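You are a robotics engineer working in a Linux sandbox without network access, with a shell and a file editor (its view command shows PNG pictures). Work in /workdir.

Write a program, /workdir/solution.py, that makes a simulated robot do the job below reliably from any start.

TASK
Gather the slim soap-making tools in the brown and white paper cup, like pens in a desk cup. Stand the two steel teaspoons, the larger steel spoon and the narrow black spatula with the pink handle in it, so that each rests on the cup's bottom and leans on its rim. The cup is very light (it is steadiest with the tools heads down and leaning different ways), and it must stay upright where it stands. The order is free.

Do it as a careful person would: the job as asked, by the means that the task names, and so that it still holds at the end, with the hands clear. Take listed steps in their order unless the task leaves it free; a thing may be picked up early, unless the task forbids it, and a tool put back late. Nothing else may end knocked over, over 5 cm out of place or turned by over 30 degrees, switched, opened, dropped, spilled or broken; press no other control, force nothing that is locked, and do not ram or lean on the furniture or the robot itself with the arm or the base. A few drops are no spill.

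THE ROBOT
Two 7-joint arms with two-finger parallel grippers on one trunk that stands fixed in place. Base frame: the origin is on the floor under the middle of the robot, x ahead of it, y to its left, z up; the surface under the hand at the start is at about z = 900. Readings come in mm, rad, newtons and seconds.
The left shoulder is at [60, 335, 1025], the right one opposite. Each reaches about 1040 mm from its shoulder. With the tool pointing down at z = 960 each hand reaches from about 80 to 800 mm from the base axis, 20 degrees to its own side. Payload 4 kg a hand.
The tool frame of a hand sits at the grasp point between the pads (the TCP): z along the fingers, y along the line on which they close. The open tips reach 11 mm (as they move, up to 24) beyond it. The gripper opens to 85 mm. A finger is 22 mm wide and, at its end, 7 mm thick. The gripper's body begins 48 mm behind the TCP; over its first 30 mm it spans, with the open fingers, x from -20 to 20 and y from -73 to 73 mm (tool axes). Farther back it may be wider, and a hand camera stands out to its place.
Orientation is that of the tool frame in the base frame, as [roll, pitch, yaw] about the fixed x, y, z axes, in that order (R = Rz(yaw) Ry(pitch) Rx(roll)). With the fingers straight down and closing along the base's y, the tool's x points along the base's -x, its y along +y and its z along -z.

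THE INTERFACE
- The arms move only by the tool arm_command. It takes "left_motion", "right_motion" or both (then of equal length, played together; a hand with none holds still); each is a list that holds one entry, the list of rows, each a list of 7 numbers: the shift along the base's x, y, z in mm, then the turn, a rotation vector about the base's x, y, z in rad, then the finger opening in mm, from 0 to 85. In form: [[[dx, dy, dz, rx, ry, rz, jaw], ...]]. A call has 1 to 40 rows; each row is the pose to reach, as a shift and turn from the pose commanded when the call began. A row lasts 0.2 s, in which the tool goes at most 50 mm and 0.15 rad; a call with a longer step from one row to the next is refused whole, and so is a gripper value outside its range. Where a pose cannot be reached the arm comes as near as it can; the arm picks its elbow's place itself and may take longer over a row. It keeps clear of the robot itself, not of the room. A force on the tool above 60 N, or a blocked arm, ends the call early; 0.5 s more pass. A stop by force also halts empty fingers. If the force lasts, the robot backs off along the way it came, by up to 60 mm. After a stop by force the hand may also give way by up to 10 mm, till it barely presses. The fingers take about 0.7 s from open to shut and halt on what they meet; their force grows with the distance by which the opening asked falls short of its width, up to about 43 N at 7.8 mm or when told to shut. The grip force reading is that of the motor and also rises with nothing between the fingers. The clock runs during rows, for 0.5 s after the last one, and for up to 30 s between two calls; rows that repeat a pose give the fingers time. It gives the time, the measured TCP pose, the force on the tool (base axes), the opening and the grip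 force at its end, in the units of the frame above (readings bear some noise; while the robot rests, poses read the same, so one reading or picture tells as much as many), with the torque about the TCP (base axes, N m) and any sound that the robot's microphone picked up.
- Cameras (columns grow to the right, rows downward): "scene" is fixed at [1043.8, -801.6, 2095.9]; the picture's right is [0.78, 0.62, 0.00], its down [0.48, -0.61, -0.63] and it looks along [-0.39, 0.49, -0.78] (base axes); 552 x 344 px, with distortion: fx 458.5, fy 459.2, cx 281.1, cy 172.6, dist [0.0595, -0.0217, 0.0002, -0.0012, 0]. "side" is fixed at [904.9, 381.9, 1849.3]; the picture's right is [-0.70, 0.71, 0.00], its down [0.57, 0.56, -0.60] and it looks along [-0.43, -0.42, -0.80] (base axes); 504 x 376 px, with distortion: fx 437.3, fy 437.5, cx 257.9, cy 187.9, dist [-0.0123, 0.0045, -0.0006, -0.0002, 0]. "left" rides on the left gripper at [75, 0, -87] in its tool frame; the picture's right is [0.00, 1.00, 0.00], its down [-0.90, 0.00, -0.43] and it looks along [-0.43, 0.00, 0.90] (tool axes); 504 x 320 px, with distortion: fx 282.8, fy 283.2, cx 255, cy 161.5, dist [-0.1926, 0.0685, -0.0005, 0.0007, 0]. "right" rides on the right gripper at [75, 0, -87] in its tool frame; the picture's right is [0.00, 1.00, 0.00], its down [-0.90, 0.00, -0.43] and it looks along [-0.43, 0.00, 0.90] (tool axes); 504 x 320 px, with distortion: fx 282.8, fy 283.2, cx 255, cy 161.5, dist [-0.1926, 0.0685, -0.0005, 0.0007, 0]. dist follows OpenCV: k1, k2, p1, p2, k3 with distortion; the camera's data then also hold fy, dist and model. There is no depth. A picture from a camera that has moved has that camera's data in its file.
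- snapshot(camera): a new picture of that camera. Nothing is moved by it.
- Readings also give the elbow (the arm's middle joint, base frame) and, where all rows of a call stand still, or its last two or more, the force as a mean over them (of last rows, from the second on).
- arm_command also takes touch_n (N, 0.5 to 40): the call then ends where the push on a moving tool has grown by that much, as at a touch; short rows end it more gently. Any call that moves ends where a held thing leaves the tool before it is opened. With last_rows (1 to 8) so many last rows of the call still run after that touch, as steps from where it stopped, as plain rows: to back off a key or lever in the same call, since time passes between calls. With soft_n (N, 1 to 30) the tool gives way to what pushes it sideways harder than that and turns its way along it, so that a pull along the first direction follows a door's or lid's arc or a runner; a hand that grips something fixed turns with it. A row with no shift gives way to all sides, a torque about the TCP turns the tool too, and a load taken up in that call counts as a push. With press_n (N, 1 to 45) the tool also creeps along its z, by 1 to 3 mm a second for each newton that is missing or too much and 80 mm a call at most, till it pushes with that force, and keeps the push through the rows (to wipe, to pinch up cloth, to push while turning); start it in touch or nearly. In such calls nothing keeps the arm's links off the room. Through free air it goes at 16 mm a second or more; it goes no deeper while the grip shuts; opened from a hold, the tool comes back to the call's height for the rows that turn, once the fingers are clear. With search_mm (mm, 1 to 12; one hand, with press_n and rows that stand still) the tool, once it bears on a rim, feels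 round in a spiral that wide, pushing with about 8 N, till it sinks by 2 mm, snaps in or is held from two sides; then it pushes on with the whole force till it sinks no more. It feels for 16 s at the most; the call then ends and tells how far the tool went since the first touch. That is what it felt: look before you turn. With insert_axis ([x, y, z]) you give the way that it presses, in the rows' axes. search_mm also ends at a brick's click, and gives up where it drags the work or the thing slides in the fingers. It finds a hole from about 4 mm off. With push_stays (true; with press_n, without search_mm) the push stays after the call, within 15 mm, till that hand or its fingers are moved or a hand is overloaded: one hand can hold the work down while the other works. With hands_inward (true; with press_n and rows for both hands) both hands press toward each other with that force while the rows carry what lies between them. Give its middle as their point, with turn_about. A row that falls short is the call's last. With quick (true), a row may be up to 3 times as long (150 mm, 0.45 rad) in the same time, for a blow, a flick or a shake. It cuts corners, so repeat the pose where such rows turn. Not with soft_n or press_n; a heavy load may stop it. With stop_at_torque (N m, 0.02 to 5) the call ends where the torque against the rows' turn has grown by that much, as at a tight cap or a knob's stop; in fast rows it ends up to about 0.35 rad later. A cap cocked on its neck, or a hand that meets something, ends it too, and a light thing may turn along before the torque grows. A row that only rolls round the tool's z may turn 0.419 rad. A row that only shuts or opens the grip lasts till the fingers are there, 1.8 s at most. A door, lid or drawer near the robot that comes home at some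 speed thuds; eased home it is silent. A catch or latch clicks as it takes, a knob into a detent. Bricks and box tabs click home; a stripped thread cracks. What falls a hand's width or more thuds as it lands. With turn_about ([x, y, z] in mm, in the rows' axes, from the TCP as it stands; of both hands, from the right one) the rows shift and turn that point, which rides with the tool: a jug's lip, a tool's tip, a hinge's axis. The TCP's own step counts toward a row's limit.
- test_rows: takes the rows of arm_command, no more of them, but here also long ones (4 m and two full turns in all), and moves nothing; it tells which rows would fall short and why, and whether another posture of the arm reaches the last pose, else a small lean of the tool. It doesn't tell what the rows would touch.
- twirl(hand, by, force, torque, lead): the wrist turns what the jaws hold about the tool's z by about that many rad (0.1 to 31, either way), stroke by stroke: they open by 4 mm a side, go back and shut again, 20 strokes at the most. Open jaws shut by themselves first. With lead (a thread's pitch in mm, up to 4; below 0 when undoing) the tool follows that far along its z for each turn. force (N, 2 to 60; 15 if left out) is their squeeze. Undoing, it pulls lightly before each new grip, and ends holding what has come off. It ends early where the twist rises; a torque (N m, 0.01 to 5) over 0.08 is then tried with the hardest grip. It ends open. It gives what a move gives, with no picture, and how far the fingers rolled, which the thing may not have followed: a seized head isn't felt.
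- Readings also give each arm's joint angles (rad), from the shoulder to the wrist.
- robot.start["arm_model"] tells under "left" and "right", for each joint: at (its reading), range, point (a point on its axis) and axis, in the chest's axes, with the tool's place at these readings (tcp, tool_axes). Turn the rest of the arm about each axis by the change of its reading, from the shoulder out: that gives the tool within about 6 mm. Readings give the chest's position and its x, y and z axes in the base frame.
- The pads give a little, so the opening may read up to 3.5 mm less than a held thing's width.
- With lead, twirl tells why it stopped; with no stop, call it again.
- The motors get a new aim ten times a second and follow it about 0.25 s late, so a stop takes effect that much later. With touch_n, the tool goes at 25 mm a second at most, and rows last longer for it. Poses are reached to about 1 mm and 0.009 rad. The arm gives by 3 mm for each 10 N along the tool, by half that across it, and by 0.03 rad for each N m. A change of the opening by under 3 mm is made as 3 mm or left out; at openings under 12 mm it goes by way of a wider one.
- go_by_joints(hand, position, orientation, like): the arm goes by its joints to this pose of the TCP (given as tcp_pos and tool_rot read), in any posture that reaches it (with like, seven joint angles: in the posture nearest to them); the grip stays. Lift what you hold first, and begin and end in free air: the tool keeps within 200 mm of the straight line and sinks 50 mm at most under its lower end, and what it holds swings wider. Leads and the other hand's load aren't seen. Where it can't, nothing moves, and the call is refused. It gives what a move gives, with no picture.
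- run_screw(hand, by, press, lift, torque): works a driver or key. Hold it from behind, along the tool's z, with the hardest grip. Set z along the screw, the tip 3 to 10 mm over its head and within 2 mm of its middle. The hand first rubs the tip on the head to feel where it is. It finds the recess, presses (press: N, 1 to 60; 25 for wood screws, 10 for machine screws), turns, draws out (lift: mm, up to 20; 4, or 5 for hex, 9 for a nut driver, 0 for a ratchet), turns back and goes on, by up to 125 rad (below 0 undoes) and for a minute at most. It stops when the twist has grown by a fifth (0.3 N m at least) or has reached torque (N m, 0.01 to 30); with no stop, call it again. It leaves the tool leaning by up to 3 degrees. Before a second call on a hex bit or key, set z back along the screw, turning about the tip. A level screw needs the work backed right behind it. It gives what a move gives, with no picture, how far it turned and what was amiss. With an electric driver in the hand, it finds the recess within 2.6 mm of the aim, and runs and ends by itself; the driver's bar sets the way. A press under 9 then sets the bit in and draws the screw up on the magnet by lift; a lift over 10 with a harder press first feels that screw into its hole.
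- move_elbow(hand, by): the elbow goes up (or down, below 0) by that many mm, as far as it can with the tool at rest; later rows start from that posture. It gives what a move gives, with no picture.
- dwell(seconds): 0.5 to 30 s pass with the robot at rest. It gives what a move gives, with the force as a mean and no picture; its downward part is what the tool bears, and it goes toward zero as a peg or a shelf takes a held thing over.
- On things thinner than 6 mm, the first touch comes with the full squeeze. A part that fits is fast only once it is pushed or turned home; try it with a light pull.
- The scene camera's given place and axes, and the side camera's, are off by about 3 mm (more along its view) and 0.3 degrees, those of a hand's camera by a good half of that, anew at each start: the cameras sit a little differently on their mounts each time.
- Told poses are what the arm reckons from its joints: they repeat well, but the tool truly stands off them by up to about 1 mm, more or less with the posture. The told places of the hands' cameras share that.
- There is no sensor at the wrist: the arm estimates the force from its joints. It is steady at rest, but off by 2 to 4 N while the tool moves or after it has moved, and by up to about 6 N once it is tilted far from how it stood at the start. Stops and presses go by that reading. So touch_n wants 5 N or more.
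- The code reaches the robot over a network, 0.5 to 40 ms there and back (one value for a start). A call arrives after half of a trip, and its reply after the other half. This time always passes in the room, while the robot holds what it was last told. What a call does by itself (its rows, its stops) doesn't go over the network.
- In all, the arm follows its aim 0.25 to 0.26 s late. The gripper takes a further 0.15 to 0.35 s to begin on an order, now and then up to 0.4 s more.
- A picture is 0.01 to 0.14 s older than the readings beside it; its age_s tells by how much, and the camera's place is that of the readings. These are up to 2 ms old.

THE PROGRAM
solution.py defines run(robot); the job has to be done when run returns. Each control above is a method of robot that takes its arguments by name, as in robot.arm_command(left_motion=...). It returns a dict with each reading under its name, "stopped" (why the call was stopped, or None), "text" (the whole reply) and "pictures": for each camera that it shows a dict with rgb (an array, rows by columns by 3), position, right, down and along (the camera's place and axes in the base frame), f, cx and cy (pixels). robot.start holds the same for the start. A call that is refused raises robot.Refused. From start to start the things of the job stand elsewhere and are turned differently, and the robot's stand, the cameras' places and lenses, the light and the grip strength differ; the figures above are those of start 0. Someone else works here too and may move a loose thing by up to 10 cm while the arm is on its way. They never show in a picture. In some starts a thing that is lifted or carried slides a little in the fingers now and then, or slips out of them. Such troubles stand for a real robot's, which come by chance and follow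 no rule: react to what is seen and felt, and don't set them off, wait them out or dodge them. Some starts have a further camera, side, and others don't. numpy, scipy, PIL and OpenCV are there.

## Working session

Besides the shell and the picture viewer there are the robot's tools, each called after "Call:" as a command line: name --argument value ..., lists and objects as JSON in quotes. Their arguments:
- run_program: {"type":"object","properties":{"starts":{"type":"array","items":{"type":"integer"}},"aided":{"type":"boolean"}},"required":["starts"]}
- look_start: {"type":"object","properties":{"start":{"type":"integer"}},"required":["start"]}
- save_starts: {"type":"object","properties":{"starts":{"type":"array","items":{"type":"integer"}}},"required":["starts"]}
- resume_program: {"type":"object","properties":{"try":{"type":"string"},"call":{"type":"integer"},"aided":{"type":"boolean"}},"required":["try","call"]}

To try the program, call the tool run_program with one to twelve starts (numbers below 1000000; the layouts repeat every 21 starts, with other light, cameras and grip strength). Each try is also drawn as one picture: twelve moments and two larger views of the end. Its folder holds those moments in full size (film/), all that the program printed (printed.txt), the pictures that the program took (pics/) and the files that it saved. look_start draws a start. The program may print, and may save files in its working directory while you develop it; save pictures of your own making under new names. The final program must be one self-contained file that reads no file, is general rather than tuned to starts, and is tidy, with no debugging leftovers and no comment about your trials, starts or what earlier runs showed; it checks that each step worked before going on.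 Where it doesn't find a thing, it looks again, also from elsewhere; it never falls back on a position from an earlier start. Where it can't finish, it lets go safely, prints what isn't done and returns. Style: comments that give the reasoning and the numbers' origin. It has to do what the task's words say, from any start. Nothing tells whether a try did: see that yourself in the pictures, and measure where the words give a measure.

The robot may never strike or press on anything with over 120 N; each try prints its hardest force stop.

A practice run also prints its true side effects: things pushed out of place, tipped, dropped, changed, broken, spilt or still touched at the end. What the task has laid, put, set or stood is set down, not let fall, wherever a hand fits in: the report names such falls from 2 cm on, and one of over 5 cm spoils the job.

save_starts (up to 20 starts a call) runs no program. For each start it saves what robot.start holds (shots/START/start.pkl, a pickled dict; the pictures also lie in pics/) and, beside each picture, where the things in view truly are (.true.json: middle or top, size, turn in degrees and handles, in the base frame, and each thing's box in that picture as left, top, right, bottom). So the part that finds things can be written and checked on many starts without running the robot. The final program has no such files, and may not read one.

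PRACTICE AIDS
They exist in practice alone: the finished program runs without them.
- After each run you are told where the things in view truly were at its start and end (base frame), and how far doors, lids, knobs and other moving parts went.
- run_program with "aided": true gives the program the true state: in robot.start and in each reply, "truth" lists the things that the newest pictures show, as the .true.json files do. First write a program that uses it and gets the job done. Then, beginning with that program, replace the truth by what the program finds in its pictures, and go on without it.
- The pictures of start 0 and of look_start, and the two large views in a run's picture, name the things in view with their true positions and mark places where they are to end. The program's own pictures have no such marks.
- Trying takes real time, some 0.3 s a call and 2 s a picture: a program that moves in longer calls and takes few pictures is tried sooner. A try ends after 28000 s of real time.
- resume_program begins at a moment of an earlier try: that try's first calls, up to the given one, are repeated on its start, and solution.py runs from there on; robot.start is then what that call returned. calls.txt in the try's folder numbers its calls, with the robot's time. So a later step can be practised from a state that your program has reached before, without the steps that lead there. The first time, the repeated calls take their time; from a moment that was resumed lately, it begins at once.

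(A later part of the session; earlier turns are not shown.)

```bash
cd /workdir; cat dev/a_shapes.py dev/b_vision.py
```

```text
import cv2
import numpy as np
from scipy import ndimage
from scipy.spatial.transform import Rotation as Rot

TABLE = 900.0
UP = np.array([0.0, 0.0, 1.0])
CAMERA_PLACE = np.array([75.0, 0.0, -87.0])
CAMERA_AXES = np.array([[0, 1, 0], [-0.902, 0, -0.431], [-0.431, 0, 0.902]])
PAD_CLEAR = 0.8
PICK_JAW = 26
TOUCH_BACK = 1.8
REGRASP_COST = 3.0


def unit(v):
    return v / np.linalg.norm(v, axis=-1, keepdims=True)


def heading(azimuth):
    """Level unit vector(s) for an azimuth in degrees."""
    a = np.radians(azimuth)
    return np.stack([np.cos(a), np.sin(a), 0 * a], -1)


def bearing(v):
    return np.degrees(np.arctan2(v[..., 1], v[..., 0]))


def wrap(degrees):
    return (degrees + 180) % 360 - 180


def pose(p, R=np.eye(3)):
    """4 x 4 pose(s) from position(s) and rotation matrix or matrices."""
    p = np.asarray(p, float)
    T = np.zeros(np.broadcast_shapes(p.shape[:-1], R.shape[:-2]) + (4, 4))
    T[..., :3, :3], T[..., :3, 3], T[..., 3, 3] = R, p, 1
    return T


def turn(axis, degrees):
    return Rot.from_rotvec(np.radians(degrees)[..., None] * np.eye(3)['xyz'.index(axis)]).as_matrix()


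def flat(spot):
    """Pose(s) of a thing that lies on the table at (x, y, azimuth)."""
    spot = np.asarray(spot, float)
    return pose(spot * [1, 1, 0] + TABLE * UP, turn('z', spot[..., 2]))


def apply(T, points):
    return points @ np.swapaxes(T[..., :3, :3], -1, -2) + T[..., None, :3, 3]


def moved(T, shift):
    return pose(T[..., :3, 3] + shift, T[..., :3, :3])


def box(x, y, z, step=14):
    """Points on the faces of a box with the given spans."""
    grid = np.stack(np.meshgrid(*[np.linspace(a, b, int((b - a) / step) + 2) for a, b in (x, y, z)], indexing='ij'), -1)
    face = np.ones(grid.shape[:3], bool)
    face[1:-1, 1:-1, 1:-1] = False
    return grid[face]


class Shape:
    """A tool as it lies: x toward its head, z up, origin on the table under its middle."""

    def __init__(self, name, profile, neck, width, holds, scale=1.0):
        self.name, self.width, self.holds = name, width, holds
        self.x, self.half, self.top = np.array(profile, float).T * scale
        self.neck = neck * scale
        self.end, self.tip = self.x[0], self.x[-1]
        self.head = (self.neck + self.tip) / 2
        side = np.c_[self.x, self.half, self.top]
        ring = np.vstack([side, side[::-1] * [1, -1, 1]])
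        length = np.r_[0, np.cumsum(np.linalg.norm(np.diff(ring, axis=0), axis=1))]
        along = lambda s: np.stack([np.interp(s, length, c) for c in ring.T], -1)
        s = np.linspace(1, length[-1] - 1, 140)
        self.outline = along(s)
        self.outward = unit(np.cross(UP, along(s + 1) - along(s - 1)))

    def across(self, x, share, beyond=0.0):
        """Points at stations x, at a share of the half width and so many mm beyond that."""
        y = np.interp(x, self.x, self.half) * share + beyond
        return np.c_[x, y, np.interp(x, self.x, self.top)]


SPOON_PROFILE = [(-69.5, 0, 2), (-68.5, 3, 2), (-65, 4.2, 2), (-52, 4.1, 1.5), (-42, 3.8, 3), (-30, 3.2, 5.5),
                 (-15, 2.6, 8.7), (0, 2, 11.5), (15, 1.6, 13.5), (23, 1.7, 13), (25.5, 3, 12), (28, 6.5, 11),
                 (32, 10.3, 10.5), (38, 13.2, 10.5), (45, 14.2, 10.5), (52, 13.4, 10.5), (60, 10.8, 10.5),
                 (66, 7, 10.5), (69.5, 3, 10.5), (70.3, 0, 10.5)]
SPATULA_PROFILE = [(-117.5, 0, 5), (-116.5, 4.5, 5), (-112, 7.7, 5), (43, 5.2, 5), (44, 14, 4), (48, 17, 4),
                   (112, 17, 3), (116, 15, 3), (117.5, 11, 3), (117.6, 0, 3)]
TEASPOON = Shape('teaspoon', SPOON_PROFILE, 25, 8, (-38,))
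SPOON = Shape('larger spoon', SPOON_PROFILE, 25, 10.8, (-48,), 1.35)
SPATULA = Shape('spatula', SPATULA_PROFILE, 44, 14, (-45, 15))

CUP_HEIGHT, CUP_FLOOR = 112.0, 5.0
CUP_BANDS = ((22, 46), (68, 91))


def cup_wall(azimuth, height):
    """Points on the cup's outside, from its foot's middle."""
    height = np.asarray(height, float)[..., None]
    return heading(azimuth) * (30.7 + 12.5 * height / CUP_HEIGHT) + height * UP


def finger_boxes(opening):
    """One finger and its linkage as boxes in the tool frame."""
    g = opening / 2
    tip = 24 - 13 * (opening / 85) ** 2
    parts = [((-11, 11), (g, g + 7), (tip - 38, tip)), ((-11, 11), (g + 7, g + 14), (tip - 38, tip - 7)),
             ((-19, 19), (g * 0.6, g + 20), (-50, tip - 37))]
    for t in np.linspace(0, 1, 5):
        y, z = (1 - t) * (g + 30) + t * (62 + g / 4), (1 - t) * (tip - 44) - t * 62
        parts.append(((-14, 14), (y - 18, y), (z - 12, z)))
    return parts


def hand_points(opening):
    """Points on the gripper, its camera and the wrist, in the tool frame."""
    finger = np.vstack([box(*part, step=40) for part in finger_boxes(opening)])
    wrist = [heading(np.arange(0, 360, 36.0)) * 44 + z * UP for z in range(-95, -340, -35)]
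    return np.vstack([finger, finger * [1, -1, 1], box((-19, 19), (-42, 42), (-92, -48), 45), *wrist,
                      box((64, 100), (-20, 20), (-118, -82), 25), box((44, 80), (-20, 20), (-170, -130), 45),
                      box((-55, -28), (-18, 18), (-120, -78), 45)])


def climb(score, x, spread, rounds=12, n=120):
    """Maximise score(rows of parameters) by sampling round the best so far."""
    rng = np.random.default_rng(0)
    x, root = np.array(x, float), np.diag(np.array(spread, float))
    for _ in range(rounds):
        tries = x + rng.normal(size=(n, len(x))) @ root.T
        best = tries[np.argsort(-score(tries))[:n // 8]] - x
        root = np.linalg.cholesky(0.8 * best.T @ best / len(best) + 0.2 * root @ root.T)
        x = x + best.mean(0)
    return x, float(score(x[None])[0])


def seen_mean(values, least=0.5):
    """Mean of the values in view (not NaN); it fades where under that share is in view."""
    return np.nansum(values, -1) / np.maximum(np.isfinite(values).sum(-1), least * values.shape[-1])


class View:
    """One picture with its camera. What the hand's own fingers hide reads as NaN."""

    def __init__(self, picture, hand=None, mount=CAMERA_PLACE, opening=None):
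        self.lens = picture
        self.pos = np.array(picture['position']) if hand is None else hand[:3, 3] + hand[:3, :3] @ mount
        self.axes = np.array([picture['right'], picture['down'], picture['along']])
        rgb = cv2.GaussianBlur(picture['rgb'].astype(np.float32), (0, 0), 0.6) + 8
        hidden = np.zeros(rgb.shape[:2], np.uint8)
        if opening is not None:
            for part in finger_boxes(opening):
                for side in (1, -1):
                    corners = self.project(apply(hand, box(*part) * [1, side, 1]))
                    cv2.fillConvexPoly(hidden, cv2.convexHull(corners.round().astype(np.int32)), 1)
        hidden = cv2.dilate(hidden, np.ones((3, 3))) > 0
        rgb /= np.median(rgb[~hidden], axis=0)
        rgb[hidden] = np.nan
        r, g, b = np.log(rgb).transpose(2, 0, 1)
        self.bright = np.log(rgb.mean(2))
        self.darkest = np.where(hidden, np.nan, cv2.erode(np.nan_to_num(self.bright), np.ones((3, 3)))).astype(np.float32)
        self.brown = np.clip(np.minimum(r - b, 2 * (g - b)), 0, 0.8) * np.clip((r - g) / 0.15, 0, 1)
        self.pink = np.clip(np.minimum(r - g, 2 * (b - g) + 0.2), 0, 0.5)
        self.colour = np.maximum(np.abs(r - g), np.abs(r - b))

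    def project(self, points):
        d = (points - self.pos) @ self.axes.T
        z = np.maximum(d[..., 2], 1e-3)
        x, y = d[..., 0] / z, d[..., 1] / z
        k1, k2, p1, p2, k3 = self.lens['dist']
        r2 = np.minimum(x * x + y * y, 1.8)
        k = 1 + r2 * (k1 + r2 * (k2 + r2 * k3))
        u = self.lens['f'] * (x * k + 2 * p1 * x * y + p2 * (r2 + 2 * x * x)) + self.lens['cx']
        v = self.lens['fy'] * (y * k + 2 * p2 * x * y + p1 * (r2 + 2 * y * y)) + self.lens['cy']
        return np.stack([u, v], -1).clip(-999, 9999).astype(np.float32)

    @staticmethod
    def pixels(image, uv):
        rows = uv.reshape(len(uv), -1, 2)
        return cv2.remap(image, rows, None, cv2.INTER_LINEAR, borderValue=np.nan).reshape(uv.shape[:-1])

    def at(self, image, points):
        return self.pixels(image, self.project(points))

    def profile(self, image, points, outward, offsets):
        """The image so many pixels outward of each point."""
        uv = self.project(points)
        way = self.project(points + outward) - uv
        way /= np.linalg.norm(way, axis=-1, keepdims=True).clip(1e-6)
        return [self.pixels(image, uv + np.float32(k) * way) for k in offsets]


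def fit_mount(picture, hand, opening):
    g = opening / 2 - 0.3
    edges = [((10, g + 1.5, 9.2), (10, g + 6, 9.2), (0, 0, 1), 8), ((8, g, 9.2), (-7, g, 9.2), (0, -1, 0), 8),
             ((-10, g, 5), (-10, g, -24), (0, -1, 0), 10), ((10, g + 7, 8), (10, g + 7, 2), (0, 1, 0), 4),
             ((-10, g + 1, -26.5), (-10, g + 3, -26.5), (0, 0, -1), 4)]
    points = np.vstack([np.linspace(a, b, n) * [1, s, 1] for a, b, _, n in edges for s in (1, -1)])
    outward = np.vstack([np.tile(o, (n, 1)) * [1, s, 1] for _, _, o, n in edges for s in (1, -1)]) @ hand[:3, :3].T
    view, error = View(picture, hand), np.zeros(3)

    def score(shifts):
        inner, outer = view.profile(view.bright, apply(hand, points - shifts[:, None]), outward, (-width, width))
        return seen_mean(np.tanh((outer - inner) / 0.7))

    for width, spread in ((4, 2.5), (1, 0.7)):
        error, _ = climb(score, error, [spread] * 3)
    return CAMERA_PLACE + error


def body_parts(view, shape, poses):
    """For handle and head: how much darker than the table on both sides they are, station by station."""
    at = lambda image, points: view.at(image, apply(poses, points))
    parts = []
    for x, shares, gap in ((np.linspace(shape.end + 4, shape.neck - 12, 14), (-0.5, 0.5), 7),
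                           (np.linspace(shape.neck + 7, shape.tip - 5, 7), (-0.8, -0.4, 0.4, 0.8), 9)):
        inside = np.tanh(np.array([at(view.darkest, shape.across(x, s)) for s in shares]) / -0.5).mean(0)
        outside = np.minimum(*[at(view.bright, shape.across(x, s, s * gap)) for s in (1, -1)])
        parts.append(inside + (outside + 0.15).clip(-1, 0))
    return parts


def body_score(view, shape, poses):
    """How well a whole dark body of this shape, with bare table round it, shows at each pose."""
    at = lambda image, points: view.at(image, apply(poses, points))
    handle, head = [seen_mean(part, 0.8).clip(1e-3) for part in body_parts(view, shape, poses)]
    ends = at(view.bright, shape.across(np.array([shape.end - 7, shape.tip + 8, shape.end - 14, shape.tip + 15]), 0))
    pink = seen_mean(at(view.pink, shape.across(np.linspace(shape.end + 8, shape.neck - 5, 12), 0)))
    return np.sqrt(handle * head) + np.nan_to_num((ends + 0.3).clip(-1, 0), nan=-0.3).mean(-1) \
        + (0.6 * pink - 0.2 if shape is SPATULA else -2 * pink)


def edge_score(view, shape, poses, width):
    """How well the outline lies on edges that have calm background outside them."""
    inner, outer, far = view.profile(view.bright, apply(poses, shape.outline),
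                                     shape.outward @ np.swapaxes(poses[:, :3, :3], 1, 2), (-width, width, width + 2))
    step = np.tanh((outer - inner) / 0.3)
    if shape is not SPATULA:
        step = 0.65 * np.abs(step) + 0.35 * step
    return seen_mean(step - 0.5 * np.tanh(np.abs(far - outer) / 0.3), 0.3)


def fit_tool(view, shape, spot, spread=4.0):
    """The tool's (x, y, azimuth) near a guess, also where only part of it shows, and how sure that is."""
    body = lambda spots: seen_mean(np.hstack(body_parts(view, shape, flat(spots))), 0.3)
    spot, _ = climb(lambda s: body(s) - 0.02 * np.linalg.norm((s - spot) / spread, axis=1), spot, [spread, spread, spread * 0.7], 6)
    for width, spread in ((2.5, 2.5), (0.9, 0.7)):
        spot, quality = climb(lambda s: edge_score(view, shape, flat(s), width) + 0.5 * body(s), spot, [spread, spread, spread * 0.7], 8)
    return spot, quality


def fit_held(view, shape, hand, grasp):
    """The grasp as the hand's own camera shows it: the tool may have slid and pitched between the pads."""
    pivot = pose(grasp[:3, 3] + 20 * grasp[:3, 2])

    def grasps(x):
        return pivot @ pose(x[:, :3], turn('y', x[:, 3]) @ turn('z', x[:, 4])) @ np.linalg.inv(pivot) @ grasp

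    def score(x):
        return edge_score(view, shape, hand @ np.linalg.inv(grasps(x)), width) - 0.004 * np.linalg.norm(x / usual, axis=1)

    x, usual = np.zeros(5), np.array([3, 0.6, 1.5, 3, 0.6])
    for width, share in ((3, 1), (1.8, 0.6), (1, 0.3)):
        x, quality = climb(score, x, usual * share, 10)
    return grasps(x[None])[0], quality, x


def table_grid(step):
    x, y = np.meshgrid(np.arange(150, 1250, step), np.arange(-850, 850, step), indexing='ij')
    return np.stack([x, y, 0 * x + TABLE], -1).astype(float)


def find_tools(view):
    """What may be tools in one view, as (sureness, shape, spot): a dark head first, then a handle in any direction."""
    grid = table_grid(3)
    dark = np.nan_to_num(-view.at(view.darkest, grid + 8 * UP)).clip(0, 0.8)
    blob = ndimage.gaussian_filter(dark, 3) - ndimage.gaussian_filter(dark, 11)
    peaks = (blob == ndimage.maximum_filter(blob, 9)) & (blob > 0.12)
    azimuth = np.arange(0, 360, 3.0)
    found = []
    for head in grid[peaks][np.argsort(-blob[peaks])[:40]]:
        for shape in (TEASPOON, SPOON, SPATULA):
            spots = np.vstack([(head - heading(azimuth) * (shape.head + slide)) * [1, 1, 0] + azimuth[:, None] * UP
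                               for slide in ((-18, -6, 6, 18) if shape is SPATULA else (-5, 5))])
            scores = body_score(view, shape, flat(spots))
            if scores.max() > 0.25:
                spot, _ = climb(lambda s: body_score(view, shape, flat(s)), spots[scores.argmax()], [4, 4, 3], 5)
                spot, _ = fit_tool(view, shape, spot, 2)
                found.append((float((body_score(view, shape, flat([spot])) + edge_score(view, shape, flat([spot]), 1))[0]), shape, spot))
    return found


def cup_score(view, places):
    """How well the brown and white bands of a cup that stands at each (x, y) show."""
    foot = np.c_[places[:, :2], np.full(len(places), TABLE)]
    azimuth = bearing(view.pos - foot)[:, None] + np.linspace(-50, 50, 7)
    at = lambda height: view.at(view.brown, foot[:, None] + cup_wall(azimuth, height))
    brown = np.minimum(at(34), at(79))
    white = np.maximum(at(57), at(101))
    return seen_mean(brown.clip(0, 0.5) - white, 0.8) / 0.5


def find_cup(view):
    """The likeliest place of the cup in one view, as (sureness, (x, y))."""
    grid = table_grid(5).reshape(-1, 3)
    near = view.at(view.brown, (grid + cup_wall(bearing(view.pos - grid), 79))[:, None].reshape(220, -1, 3)).ravel() > 0.2
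    if not near.any():
        return 0.0, grid[0, :2]
    places = grid[near][:30000, :2]
    place, sureness = climb(lambda p: cup_score(view, p), places[cup_score(view, places).argmax()], [3, 3], 5, 64)
    return sureness, place


def fit_cup(view, place):
    """The cup's (x, y) near a guess, from the edges of its bands and the bright line of its rim."""
    around = heading(np.arange(0, 360, 9.0))

    def score(places):
        foot = np.c_[places, np.full(len(places), TABLE)][:, None]
        facing = bearing(view.pos - foot)
        steps = []
        for band in CUP_BANDS:
            for height, way in zip(band, (-1, 1)):
                points = foot + cup_wall(facing + np.linspace(-55, 55, 15), height)
                inner, outer = view.profile(view.brown, points, way * UP, (-width, width))
                steps.append(inner - outer)
        inner, rim, outer = view.profile(view.bright, foot + 43 * around + 111.3 * UP, around, (-2, 0, 2))
        return seen_mean(np.hstack(steps), 0.8) + 0.3 * seen_mean(np.tanh((2 * rim - inner - outer) / 0.2))

    place, _ = climb(lambda p: cup_score(view, p), place, [6, 6], 6, 64)
    for width in (2, 1):
        place, _ = climb(score, place, [width, width], 6, 64)
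    return place, float(cup_score(view, place[None])[0])


def shade(view):
    """How much darker each pixel is than a smooth fit of the bare table's brightness."""
    y, x = np.meshgrid(*[np.linspace(-1, 1, n) for n in view.bright.shape], indexing='ij')
    terms = np.stack([x ** i * y ** j for i in range(3) for j in range(3 - i)], -1)
    grey = view.colour[::6, ::6] < 0.12
    a, b = terms[::6, ::6][grey], view.bright[::6, ::6][grey]
    fit = np.r_[np.percentile(b, 60), np.zeros(5)]
    for scale in (0.3, 0.2, 0.15, 0.1, 0.1, 0.08, 0.08):
        weight = np.exp(-((b - a @ fit) / scale) ** 2 / 2)
        fit = np.linalg.lstsq(a * weight[:, None], b * weight, rcond=None)[0]
    return (terms @ fit - view.bright).astype(np.float32)
```

```bash
cd /workdir; cat dev/c_arm.py dev/d_plan.py
```

```text
def spin(axis, angle):
    """Rotation matrices about y or z, for an array of angles in rad."""
    i, j, k = (2, 0, 1) if axis == 'y' else (0, 1, 2)
    R = np.zeros(np.shape(angle) + (3, 3))
    R[..., i, i] = R[..., j, j] = np.cos(angle)
    R[..., j, i], R[..., i, j], R[..., k, k] = np.sin(angle), -np.sin(angle), 1
    return R


def between(a, b, shares):
    """Poses on the straight way from a to b."""
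    shares = np.asarray(shares, float)[:, None]
    swing = Rot.from_matrix(b[:3, :3] @ a[:3, :3].T).as_rotvec()
    return pose(a[:3, 3] + shares * (b - a)[:3, 3], Rot.from_rotvec(shares * swing).as_matrix() @ a[:3, :3])


def apart(a, b):
    """Distance (mm) and angle (rad) between two poses."""
    return np.linalg.norm((b - a)[:3, 3]), Rot.from_matrix(b[:3, :3] @ a[:3, :3].T).magnitude()


def chain(waypoints, mm, rad):
    """Poses in steps of at most so many mm and rad along the waypoints, without the first."""
    legs = []
    for a, b in zip(waypoints, waypoints[1:]):
        n = int(max(np.divide(apart(a, b), (mm, rad)))) + 1
        legs.append(between(a, b, np.arange(1, n + 1) / n))
    return np.concatenate(legs)


def pointing(azimuth, tilt):
    """Fingers tilted from straight down toward an azimuth, with the camera on that side."""
    return turn('z', np.asarray(azimuth, float)) @ turn('y', -np.asarray(tilt, float)) @ turn('x', np.array(180.0))


class Linkage:
    """The arm as ball, hinge and ball."""

    SWIVELS = np.radians(np.arange(-60, 61, 12.0))

    def __init__(self, start, side):
        model = start['arm_model'][side]
        points = np.array(model['point'] + [model['tcp']]) @ np.array(start['chest axes']) + start['chest position']
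        self.shoulder = points[1]
        limbs = np.diff(points[1::2], axis=0)
        self.upper, self.fore, self.hand = np.linalg.norm(limbs, axis=1)
        self.sense = np.ones(7)
        self.sense[::2] = np.sign((np.vstack([-UP, limbs]) * (np.array(model['axis'])[::2] @ start['chest axes'])).sum(1))
        self.low, self.high = np.array(model['range'], float).T
        self.low[3] = 0.25

    def forward(self, q):
        upper = spin('z', -q[..., 0]) @ spin('y', q[..., 1])
        fore = upper @ spin('z', q[..., 2]) @ spin('y', q[..., 3])
        R = fore @ spin('z', q[..., 4]) @ spin('y', q[..., 5]) @ spin('z', q[..., 6] + np.pi)
        return pose(self.shoulder + self.upper * upper[..., 2] + self.fore * fore[..., 2] + self.hand * R[..., 2], R)

    def postures(self, T):
        """Joint angles and their strain for each elbow place and both wrist bends: [..., posture, joint]."""
        T = T[..., None, :, :]
        line = T[..., :3, 3] - self.hand * T[..., :3, 2] - self.shoulder
        span = np.linalg.norm(line, axis=-1, keepdims=True)
        line = line / span
        left = unit(np.cross(UP, line))
        out = np.cos(self.SWIVELS)[:, None] * np.cross(line, left) + np.sin(self.SWIVELS)[:, None] * left
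        cos = ((self.upper ** 2 + span ** 2 - self.fore ** 2) / (2 * self.upper * span)).clip(-1, 1)
        upper, hinge = cos * line + np.sqrt(1 - cos ** 2) * out, np.cross(out, line)
        q4 = np.arccos(((span[..., 0] ** 2 - self.upper ** 2 - self.fore ** 2) / (2 * self.upper * self.fore)).clip(-1, 1))
        ahead = np.where((upper[..., :2] * line[..., :2]).sum(-1) < 0, -1, 1)
        q1, q2 = -np.arctan2(ahead * upper[..., 1], ahead * upper[..., 0]), ahead * np.arccos(upper[..., 2].clip(-1, 1))
        R = spin('z', -q1) @ spin('y', q2)
        q3 = np.arctan2(-(hinge * R[..., 0]).sum(-1), (hinge * R[..., 1]).sum(-1))
        M = np.swapaxes(R @ spin('z', q3) @ spin('y', q4), -1, -2) @ T[..., :3, :3]
        q = np.concatenate([np.stack(np.broadcast_arrays(
            q1, q2, q3, q4, np.arctan2(s * M[..., 1, 2], s * M[..., 0, 2]), s * np.arccos(M[..., 2, 2].clip(-1, 1)),
            np.arctan2(-s * M[..., 2, 1], s * M[..., 2, 0])), -1) for s in (1, -1)], -2)
        room = np.minimum(q - self.low, self.high - q)
        elbow = np.tile(self.shoulder[2] + self.upper * upper[..., 2], 2)
        strain = ((1 - room / 0.45).clip(0) ** 2).sum(-1) * 2 + (1 - np.abs(q[..., 5]) / 0.4).clip(0) ** 2 * 2 \
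            + 0.5 * np.tile(self.SWIVELS, 2) ** 2 + 0.3 * (np.abs(q[..., 4]) - 1.6).clip(0)
        return q, np.where((room.min(-1) > 0.08) & (elbow > TABLE + 270), strain, np.inf)

    def follow(self, path):
        """Like postures, for paths [..., step]: the angles at each step, and the worst strain of keeping to one posture."""
        q, strain = self.postures(path)
        jump = np.abs(np.diff(q[..., 4:], axis=-3)).max((-1, -3), initial=0)
        return q, np.where(jump < 1.2, strain.max(-2), np.inf)


class Setback(Exception):
    """A step did not work; the job looks again and goes on."""


class Arm:
    """One arm with its gripper and camera."""

    def __init__(self, robot, side):
        self.robot, self.side = robot, side
        self.linkage = Linkage(robot.start, side)
        self.note(robot.start)
        self.mount = fit_mount(robot.start['pictures'][side], self.pose, self.opening)
        self.jaw = 85.0
        self.tool = None
        self.grasp = None

    def note(self, reply):
        self.pose = pose(reply[self.side + '_tcp_pos'], Rot.from_euler('xyz', reply[self.side + '_tool_rot']).as_matrix())
        self.joints = np.array(reply[self.side + '_joint angles']) * self.linkage.sense
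        self.opening = reply[self.side + '_opening']
        self.stopped = reply.get('stopped')

    def rows(self, poses):
        swings = Rot.from_matrix(poses[:, :3, :3] @ self.pose[:3, :3].T).as_rotvec()
        rows = np.c_[poses[:, :3, 3] - self.pose[:3, 3], swings, np.full(len(poses), self.jaw)]
        return {self.side + '_motion': [rows.tolist()]}

    def reaches(self, *waypoints):
        """Whether the robot itself finds the straight ways through these poses in reach."""
        reply = self.robot.test_rows(**self.rows(chain([self.pose, *waypoints], 150, 0.5)))
        return 'fall short' not in reply['text']

    def glide(self, *waypoints, step=35, touch=False):
        """Move in straight lines, so many mm a row. With touch, a contact ends it, and True tells so."""
        poses = chain([self.pose, *waypoints], step, 0.11)
        for first in range(0, len(poses), 40):
            guard = {'touch_n': 6} if touch else {}
            self.note(self.robot.arm_command(**self.rows(poses[first:first + 40]), **guard))
            self.check_hold()
            if self.stopped and touch:
                return True
            if self.stopped:
                raise Setback(f'the {self.side} arm was stopped: {self.stopped}')
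        mm, rad = apart(self.pose, waypoints[-1])
        if mm > 5 or rad > 0.04:
            raise Setback(f'the {self.side} arm fell short of a pose')
        return False

    def swing(self, target, joints):
        """Move by the joints to a pose, in the posture nearest to the given one."""
        try:
            self.note(self.robot.go_by_joints(hand=self.side, position=target[:3, 3].tolist(),
                                              orientation=Rot.from_matrix(target[:3, :3]).as_euler('xyz').tolist(),
                                              like=(joints * self.linkage.sense).tolist()))
        except self.robot.Refused as why:
            raise Setback(f'the {self.side} arm refused a move: {why}')
        self.check_hold()
        if self.stopped:
            raise Setback(f'the {self.side} arm was stopped: {self.stopped}')

    def grip(self, jaw, rows=2):
        self.jaw = float(jaw)
        self.note(self.robot.arm_command(**self.rows(np.array([self.pose] * rows))))

    def check_hold(self):
        if self.tool and (self.opening < 0.5 * self.tool.shape.width or 'left the tool' in (self.stopped or '')):
            tool, self.tool = self.tool, None
            tool.spot, tool.seen = np.r_[(self.pose @ np.linalg.inv(self.grasp))[:2, 3], 0], False
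            raise Setback(f'the {tool.shape.name} slipped out of the fingers')

    def view(self):
        picture = self.robot.snapshot(camera=self.side)['pictures'][self.side]
        return View(picture, self.pose, self.mount, self.opening)

    def body(self, hands):
        """Points of the hand and of what it holds, at the given poses of the hand."""
        points = hand_points(self.opening)
        if self.tool:
            points = np.vstack([points, apply(np.linalg.inv(self.grasp), self.tool.shape.outline[::4])])
        return apply(hands, points)


class Tool:
    """One of the four tools: where it lies, or how it stands in the cup."""

    def __init__(self, shape):
        self.shape = shape
        self.spot = None
        self.seen = False
        self.stands = None

    def rods(self):
        """Handle and head as (end, end, radius)."""
        shape = self.shape
        T = flat(self.spot) if self.stands is None else self.stands
        head = shape.half.max()
        a, b, c, d = apply(T, shape.across(np.array([shape.end + 4, shape.neck, shape.neck + head, shape.tip - head]), 0))
        return [(a, b, shape.width / 2 + 2)] + [(c, d, head)] * (self.stands is None)


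def rod_distance(points, a, b, radius):
    share = ((points - a) @ (b - a) / ((b - a) @ (b - a))).clip(0, 1)
    return np.linalg.norm(points - a - share[..., None] * (b - a), axis=-1) - radius


class Scene:
    """The cup, the tools and the footprints of everything else on the table."""

    STEP = 5
    TALLEST = 180

    def __init__(self):
        self.tools = [Tool(shape) for shape in (TEASPOON, TEASPOON, SPOON, SPATULA)]
        self.cup = None
        self.grid = table_grid(self.STEP)
        self.gap = np.zeros(self.grid.shape[:2])
        self.edge = 0.0

    def lying(self):
        return [tool for tool in self.tools if tool.seen and tool.stands is None]

    def map_clutter(self, views):
        foot, layers = np.r_[self.cup, TABLE], []
        for view in views:
            beyond = view.pos + (foot + CUP_HEIGHT * UP - view.pos) / (1 - CUP_HEIGHT / (view.pos[2] - TABLE))
            layer = np.array([view.at(image, self.grid) for image in (shade(view), view.colour)])
            layers.append(np.where(rod_distance(self.grid, foot, beyond, 62) > 0, layer, np.nan))
        from_cup = np.linalg.norm(self.grid - foot, axis=-1)
        dark, coloured = np.ma.median(np.ma.masked_invalid(layers), axis=0).filled(np.nan) > 0.12
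        unseen = np.isnan(layers).all((0, 1)) & (from_cup > 160)
        taken = dark | ndimage.binary_opening(coloured, np.ones((9, 9))) | unseen
        middle = np.abs(self.grid[0, :, 1]) < 350
        front = np.argmax(ndimage.minimum_filter1d(1 - taken[:, middle].mean(1), 9, origin=-4) > 0.6)
        self.edge = self.grid[front, 0, 0]
        taken[:front + 2] = False
        taken &= from_cup > 80
        for tool in self.lying():
            for rod in tool.rods():
                taken &= rod_distance(self.grid, *rod) > 16
        taken = ndimage.binary_opening(ndimage.binary_closing(taken, iterations=2), iterations=3)
        taken = ndimage.binary_fill_holes(taken)
        self.gap = self.STEP * (ndimage.distance_transform_edt(~taken) - ndimage.distance_transform_edt(taken))

    def from_clutter(self, points):
        i, j = [np.rint((points[..., k] - self.grid[0, 0, k]) / self.STEP).astype(int).clip(0, self.gap.shape[k] - 1) for k in (0, 1)]
        return np.maximum(self.gap[i, j], points[..., 2] - TABLE - self.TALLEST).min(-1)

    def from_things(self, points, but=None):
        room = np.full(points.shape[:-1], np.inf)
        if self.cup is not None:
            room = np.maximum(np.linalg.norm(points[..., :2] - self.cup, axis=-1) - 45, points[..., 2] - TABLE - CUP_HEIGHT)
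        for tool in self.tools:
            if tool is not but and (tool.seen or tool.stands is not None):
                for rod in tool.rods():
                    room = np.minimum(room, rod_distance(points, *rod))
        return room.min(-1)

    def clearance(self, points, but=None):
        return np.minimum(self.from_clutter(points), self.from_things(points, but))


def crowding(clearance, wanted):
    """Cost of a clearance under the wanted one: about 1 at two thirds of it, 9 at none."""
    return (3 * (1 - clearance / wanted)).clip(0) ** 2


def cheapest(arm, paths, costs):
    """Of paths [n, step] with their costs, the best one: (cost, index, joint angles at its first pose)."""
    q, strain = arm.linkage.follow(paths)
    total = strain + costs[:, None] + 0.02 * np.abs(q[:, 0] - arm.joints).sum(-1)
    i, k = np.unravel_index(total.argmin(), total.shape)
    return total[i, k], i, q[i, 0, k]


def looking(target, R, distance, aim=(0, 0)):
    """The pose, turned as R, from which the hand's camera has the target so far off, at an aim right of and under its axis."""
    return pose(target - R @ (CAMERA_PLACE + distance * unit(np.array([*aim, 1]) @ CAMERA_AXES)), R)


def grasp_at(along, tilt, camera=1):
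    """The hand's pose in the frame of a lying tool."""
    R = pointing(0, tilt) if camera > 0 else pointing(180, -tilt)
    corner = -11 * R[:, 0] * np.sign(R[2, 0] + 1e-6)
    return pose(np.array([along, 0, PAD_CLEAR]) - 24 * R[:, 2] - corner, R)


def pick_paths(arm, hands, ease, pull):
    """Hover, look and grasp pose over each of the grasps; the hover is eased toward a tilt that suits the arm."""
    outward = unit((hands[:, :3, 3] - arm.linkage.shoulder) * [1, 1, 0])
    swing = np.cross(hands[:, :3, 2], unit(0.5 * outward - UP)) * ease
    hover = pose(hands[:, :3, 3] + (150 + 60 * ease) * UP - pull * outward, Rot.from_rotvec(swing).as_matrix() @ hands[:, :3, :3])
    return np.stack([hover, moved(hands, 45 * UP), hands], 1)


def pick_crowding(scene, tool, paths, grasp):
    hands = np.concatenate([paths, (paths[:, :1] + paths[:, 1:2]) / 2], 1)
    points = apply(hands, hand_points(PICK_JAW))
    load = apply(hands[:, [0, 3]] @ np.linalg.inv(grasp), tool.shape.outline[::6])
    return crowding(scene.from_clutter(points).min(1), 45) + 2 * crowding(scene.from_things(points, tool).min(1), 25) \
        + 0.5 * crowding(scene.clearance(load, tool).min(1), 20)


def plan_pick(scene, arm, tool, grasp, spot):
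    """The best way down to a grasp of the tool at a spot: (cost, path, joint angles at the hover)."""
    kinds = [(ease, pull) for ease in (0, 0.4, 0.8) for pull in (0, 70)]
    paths = np.concatenate([pick_paths(arm, flat([spot]) @ grasp, *kind) for kind in kinds])
    costs = pick_crowding(scene, tool, paths, grasp) + [0.3 * ease + pull / 300 for ease, pull in kinds]
    cost, i, q = cheapest(arm, paths, costs)
    return cost, paths[i], q


def frame(a, b):
    a = unit(a)
    b = unit(b - a * (a @ b))
    return np.c_[a, b, np.cross(a, b)]


class Slot:
    """A tool's place in the cup."""

    def __init__(self, shape, foot, lean, azimuth, gap, twists, tilts):
        self.shape, self.foot, self.lean, self.azimuth = shape, np.array([*foot, 0.0]), lean, azimuth
        self.gap, self.twists, self.tilts = gap, twists, tilts

    def turned(self, by, mirror):
        foot = turn('z', np.array(by)) @ (self.foot * [1, mirror, 0])
        return Slot(self.shape, foot[:2], by + mirror * self.lean, by + mirror * self.azimuth, self.gap, self.twists, self.tilts)

    def tool_pose(self, cup, twist, gap, lift):
        """The tool with its tip so far over the floor and its handle so far from the rim."""
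        shape, azimuth = self.shape, self.azimuth + twist
        edgewise = abs(np.sin(np.radians(self.lean - azimuth)))
        rise = heading(self.lean) * (41.5 - gap - edgewise * shape.width / 2) + (111 - CUP_FLOOR) * UP - self.foot
        tip, touch = shape.across(np.array([shape.tip, shape.tip - np.linalg.norm(rise)]), 0)
        touch[2] -= 2 * np.cos(np.radians(self.lean - azimuth))
        R = frame(rise, heading(azimuth)) @ frame(touch - tip, -UP).T
        lowest = ((shape.outline - tip) @ R.T)[:, 2].min()
        return pose(np.r_[cup, TABLE + CUP_FLOOR + lift - lowest] + self.foot - R @ tip, R)

    def way_in(self, cup, twist, rear):
        """The tool's poses over the rim, half way down and at the end; over the rim its handle is drawn back."""
        end = self.tool_pose(cup, twist, self.gap, 2.5)
        foot = np.r_[cup, TABLE + CUP_FLOOR] + self.foot
        back = Rot.from_rotvec(np.radians(rear) * heading(self.azimuth + twist - 90)).as_matrix()
        return np.array([pose(foot + 130 * UP, back) @ pose(-foot) @ end, moved(end, 45 * UP), end])

    def ways(self, cup):
        kinds = [(twist, rear) for twist in self.twists for rear in (0, 10, 20)]
        return kinds, np.array([self.way_in(cup, *kind) for kind in kinds]), np.array([abs(t) / 15 + r / 40 for t, r in kinds])


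SLOTS = [Slot(TEASPOON, (13, 10), 28, 22, 12, (0, -10, 10), (32, 26, 38)),
         Slot(TEASPOON, (4, -10.5), -29, -19, 12, (0, -10, 10), (32, 26, 38)),
         Slot(SPOON, (-16, 1), 192, 6, 5, (0, -10, 10), (38, 32, 44, 26)),
         Slot(SPATULA, (-1, -6), 81, -12, 5, (0, -5, 5), (35, 29, 41, 23))]


def entry_costs(scene, arm, slot):
    """For each tilt of the grasp, the cost of the best way into the slot."""
    _, ways, costs = slot.ways(scene.cup)
    result = {}
    for rank, tilt in enumerate(slot.tilts):
        hands = ways @ grasp_at(slot.shape.holds[0], tilt)
        tight = crowding(scene.from_clutter(apply(hands, hand_points(15))).min(1), 40)
        result[tilt] = (arm.linkage.follow(hands)[1].min(-1) + costs + tight).min() + 0.15 * rank
    return result


def plan_entry(scene, arm, slot, grasp, here=False):
    """The way from a look at the cup into the slot: (cost, hand's path, joint angles at the look, twist)."""
    kinds, ways, costs = slot.ways(scene.cup)
    middle = np.r_[scene.cup, TABLE + CUP_HEIGHT / 2]
    looks = [(arm.pose, 0)] if here else [
        (looking(middle, pointing(slot.azimuth + 180, -tilt), far, (side, -0.16)), far / 150 + abs(tilt - 22) / 40)
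        for tilt in (12, 22, 32, 42) for far in (300, 350, 400, 460) for side in (0.33, -0.33)]
    load = np.vstack([hand_points(slot.shape.width), apply(np.linalg.inv(grasp), slot.shape.outline[::4])])
    paths, totals, twists = [], [], []
    for look, price in looks:
        price += crowding(scene.clearance(apply(look, load), arm.tool), 50)
        for (twist, _), way, cost in zip(kinds, ways @ grasp, costs):
            leg = between(look, way[0], np.linspace(0, 1, 7))
            paths.append(np.concatenate([leg, way[1:]]))
            totals.append(price + cost)
            twists.append(twist)
    paths, totals = np.array(paths), np.array(totals)
    totals += 3 * crowding(scene.from_things(apply(paths[:, :7], load), arm.tool).min(1), 20)
    totals += crowding(scene.from_clutter(apply(paths, load)).min(1), 40)
    cost, i, q = cheapest(arm, paths[:, [0, 2, 4, 6, 7, 8]], totals)
    return cost, paths[i, [0, 6, 7, 8]], q, twists[i]


def direct_plans(scene, arms, tool, slot, picks):
    """(cost, arm, tilt) of taking the tool as it lies and standing it in the slot."""
    return [(cost + picks(tool, arm, tilt), arm, tilt) for arm in arms for tilt, cost in entry_costs(scene, arm, slot).items()]


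def plan_layout(scene, arms):
    """The slots turned and mirrored so that the arms reach them best, with the fewest regrasps."""
    known = {}

    def picks(tool, arm, tilt):
        if (tool, arm, tilt) not in known:
            known[tool, arm, tilt] = min(plan_pick(scene, arm, tool, grasp_at(tool.shape.holds[0], tilt), tool.spot)[0], REGRASP_COST)
        return known[tool, arm, tilt]

    def cost(slots):
        each = [[min(plan[0] for plan in direct_plans(scene, arms, tool, slot, picks)) if tool.seen else 0
                 for tool in scene.tools if tool.shape is slot.shape] for slot in slots]
        each = [np.minimum(costs, 100) for costs in each]
        return min(each[0] + each[1][::-1]) + each[2][0] + each[3][0]

    layouts = [[slot.turned(by, mirror) for slot in SLOTS] for by in np.arange(-60, 61, 10.0) for mirror in (1, -1)]
    return min(layouts, key=cost)


def plan_rest(scene, arm, tool, grasp, takers):
    """A free spot where the arm can lay the tool down and one of the takers (arm, tilt, cost) can take it: (cost, spot)."""
    x, y, azimuth = np.meshgrid(np.arange(380, 800, 50.0), np.arange(-450, 451, 50.0), np.arange(-180, 180, 30.0))
    spots = np.c_[x.ravel(), y.ravel(), azimuth.ravel()]
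    outline = apply(flat(spots), tool.shape.outline[::6])
    room = np.minimum(scene.clearance(outline, tool), outline[..., 0].min(1) - scene.edge - 25)
    near = np.linalg.norm(spots[:, :2] - arm.linkage.shoulder[:2], axis=1) < 750
    spots, room = spots[near & (room > 30)], room[near & (room > 30)]
    if not len(spots):
        return np.inf, None

    def cost_with(arm, grasp):
        paths = pick_paths(arm, flat(spots) @ grasp, 0.4, 0)
        cost = arm.linkage.follow(paths)[1].min(-1)
        fit = cost < 2
        cost[fit] += pick_crowding(scene, tool, paths[fit], grasp)
        return np.where(fit, cost, np.inf)

    take = np.full(len(spots), 2.0 * REGRASP_COST)
    for taker, tilt, cost in takers:
        take = np.minimum(take, cost_with(taker, grasp_at(tool.shape.holds[0], tilt)) + cost)
    total = cost_with(arm, grasp) + take + 0.3 * crowding(room, 90) + np.linalg.norm(spots[:, :2] - tool.spot[:2], axis=1) / 500 \
        + np.abs(wrap(spots[:, 2] - tool.spot[2])) / 400 + np.linalg.norm(spots[:, :2] - [550, 0], axis=1) / 1000
    return total.min(), spots[total.argmin()]


def plan_route(scene, arm, goal):
    """Postures on a clear way by the joints to a goal posture, the goal last."""
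    def room(q):
        points = arm.body(arm.linkage.forward(q))
        return np.minimum(scene.clearance(points, arm.tool), points[..., 2].min(-1) - TABLE - 20)

    start, shares = arm.joints, np.linspace(0, 1, 12)[:, None]
    wanted = min(40, room(np.array([start, goal])).min() - 3)
    rng = np.random.default_rng(0)
    best = (np.inf, None)
    for spread, n in ((0, 1), (0.15, 40), (0.35, 80), (0.6, 80)):
        vias = ((start + goal) / 2 + spread * rng.normal(size=(n, 7))).clip(arm.linkage.low + 0.15, arm.linkage.high - 0.15)[:, None]
        paths = np.concatenate([start + shares * (vias - start), vias + shares * (goal - vias)], 1)
        lack = (wanted - room(paths).min(1)).clip(0)
        places = arm.linkage.forward(paths)[..., :3, 3]
        lack += (places[..., 0].min(1) < 200) * 50
        cost = lack + np.linalg.norm(np.diff(places, axis=1), axis=-1).sum(1) / 500 + np.abs(vias[:, 0] - (start + goal) / 2).sum(1) / 3
        best = min(best, (cost.min(), lack[cost.argmin()], spread, vias[cost.argmin(), 0]), key=lambda b: b[0])
        if best[1] == 0:
            break
    return best[3], best[2] == 0, best[1]
```

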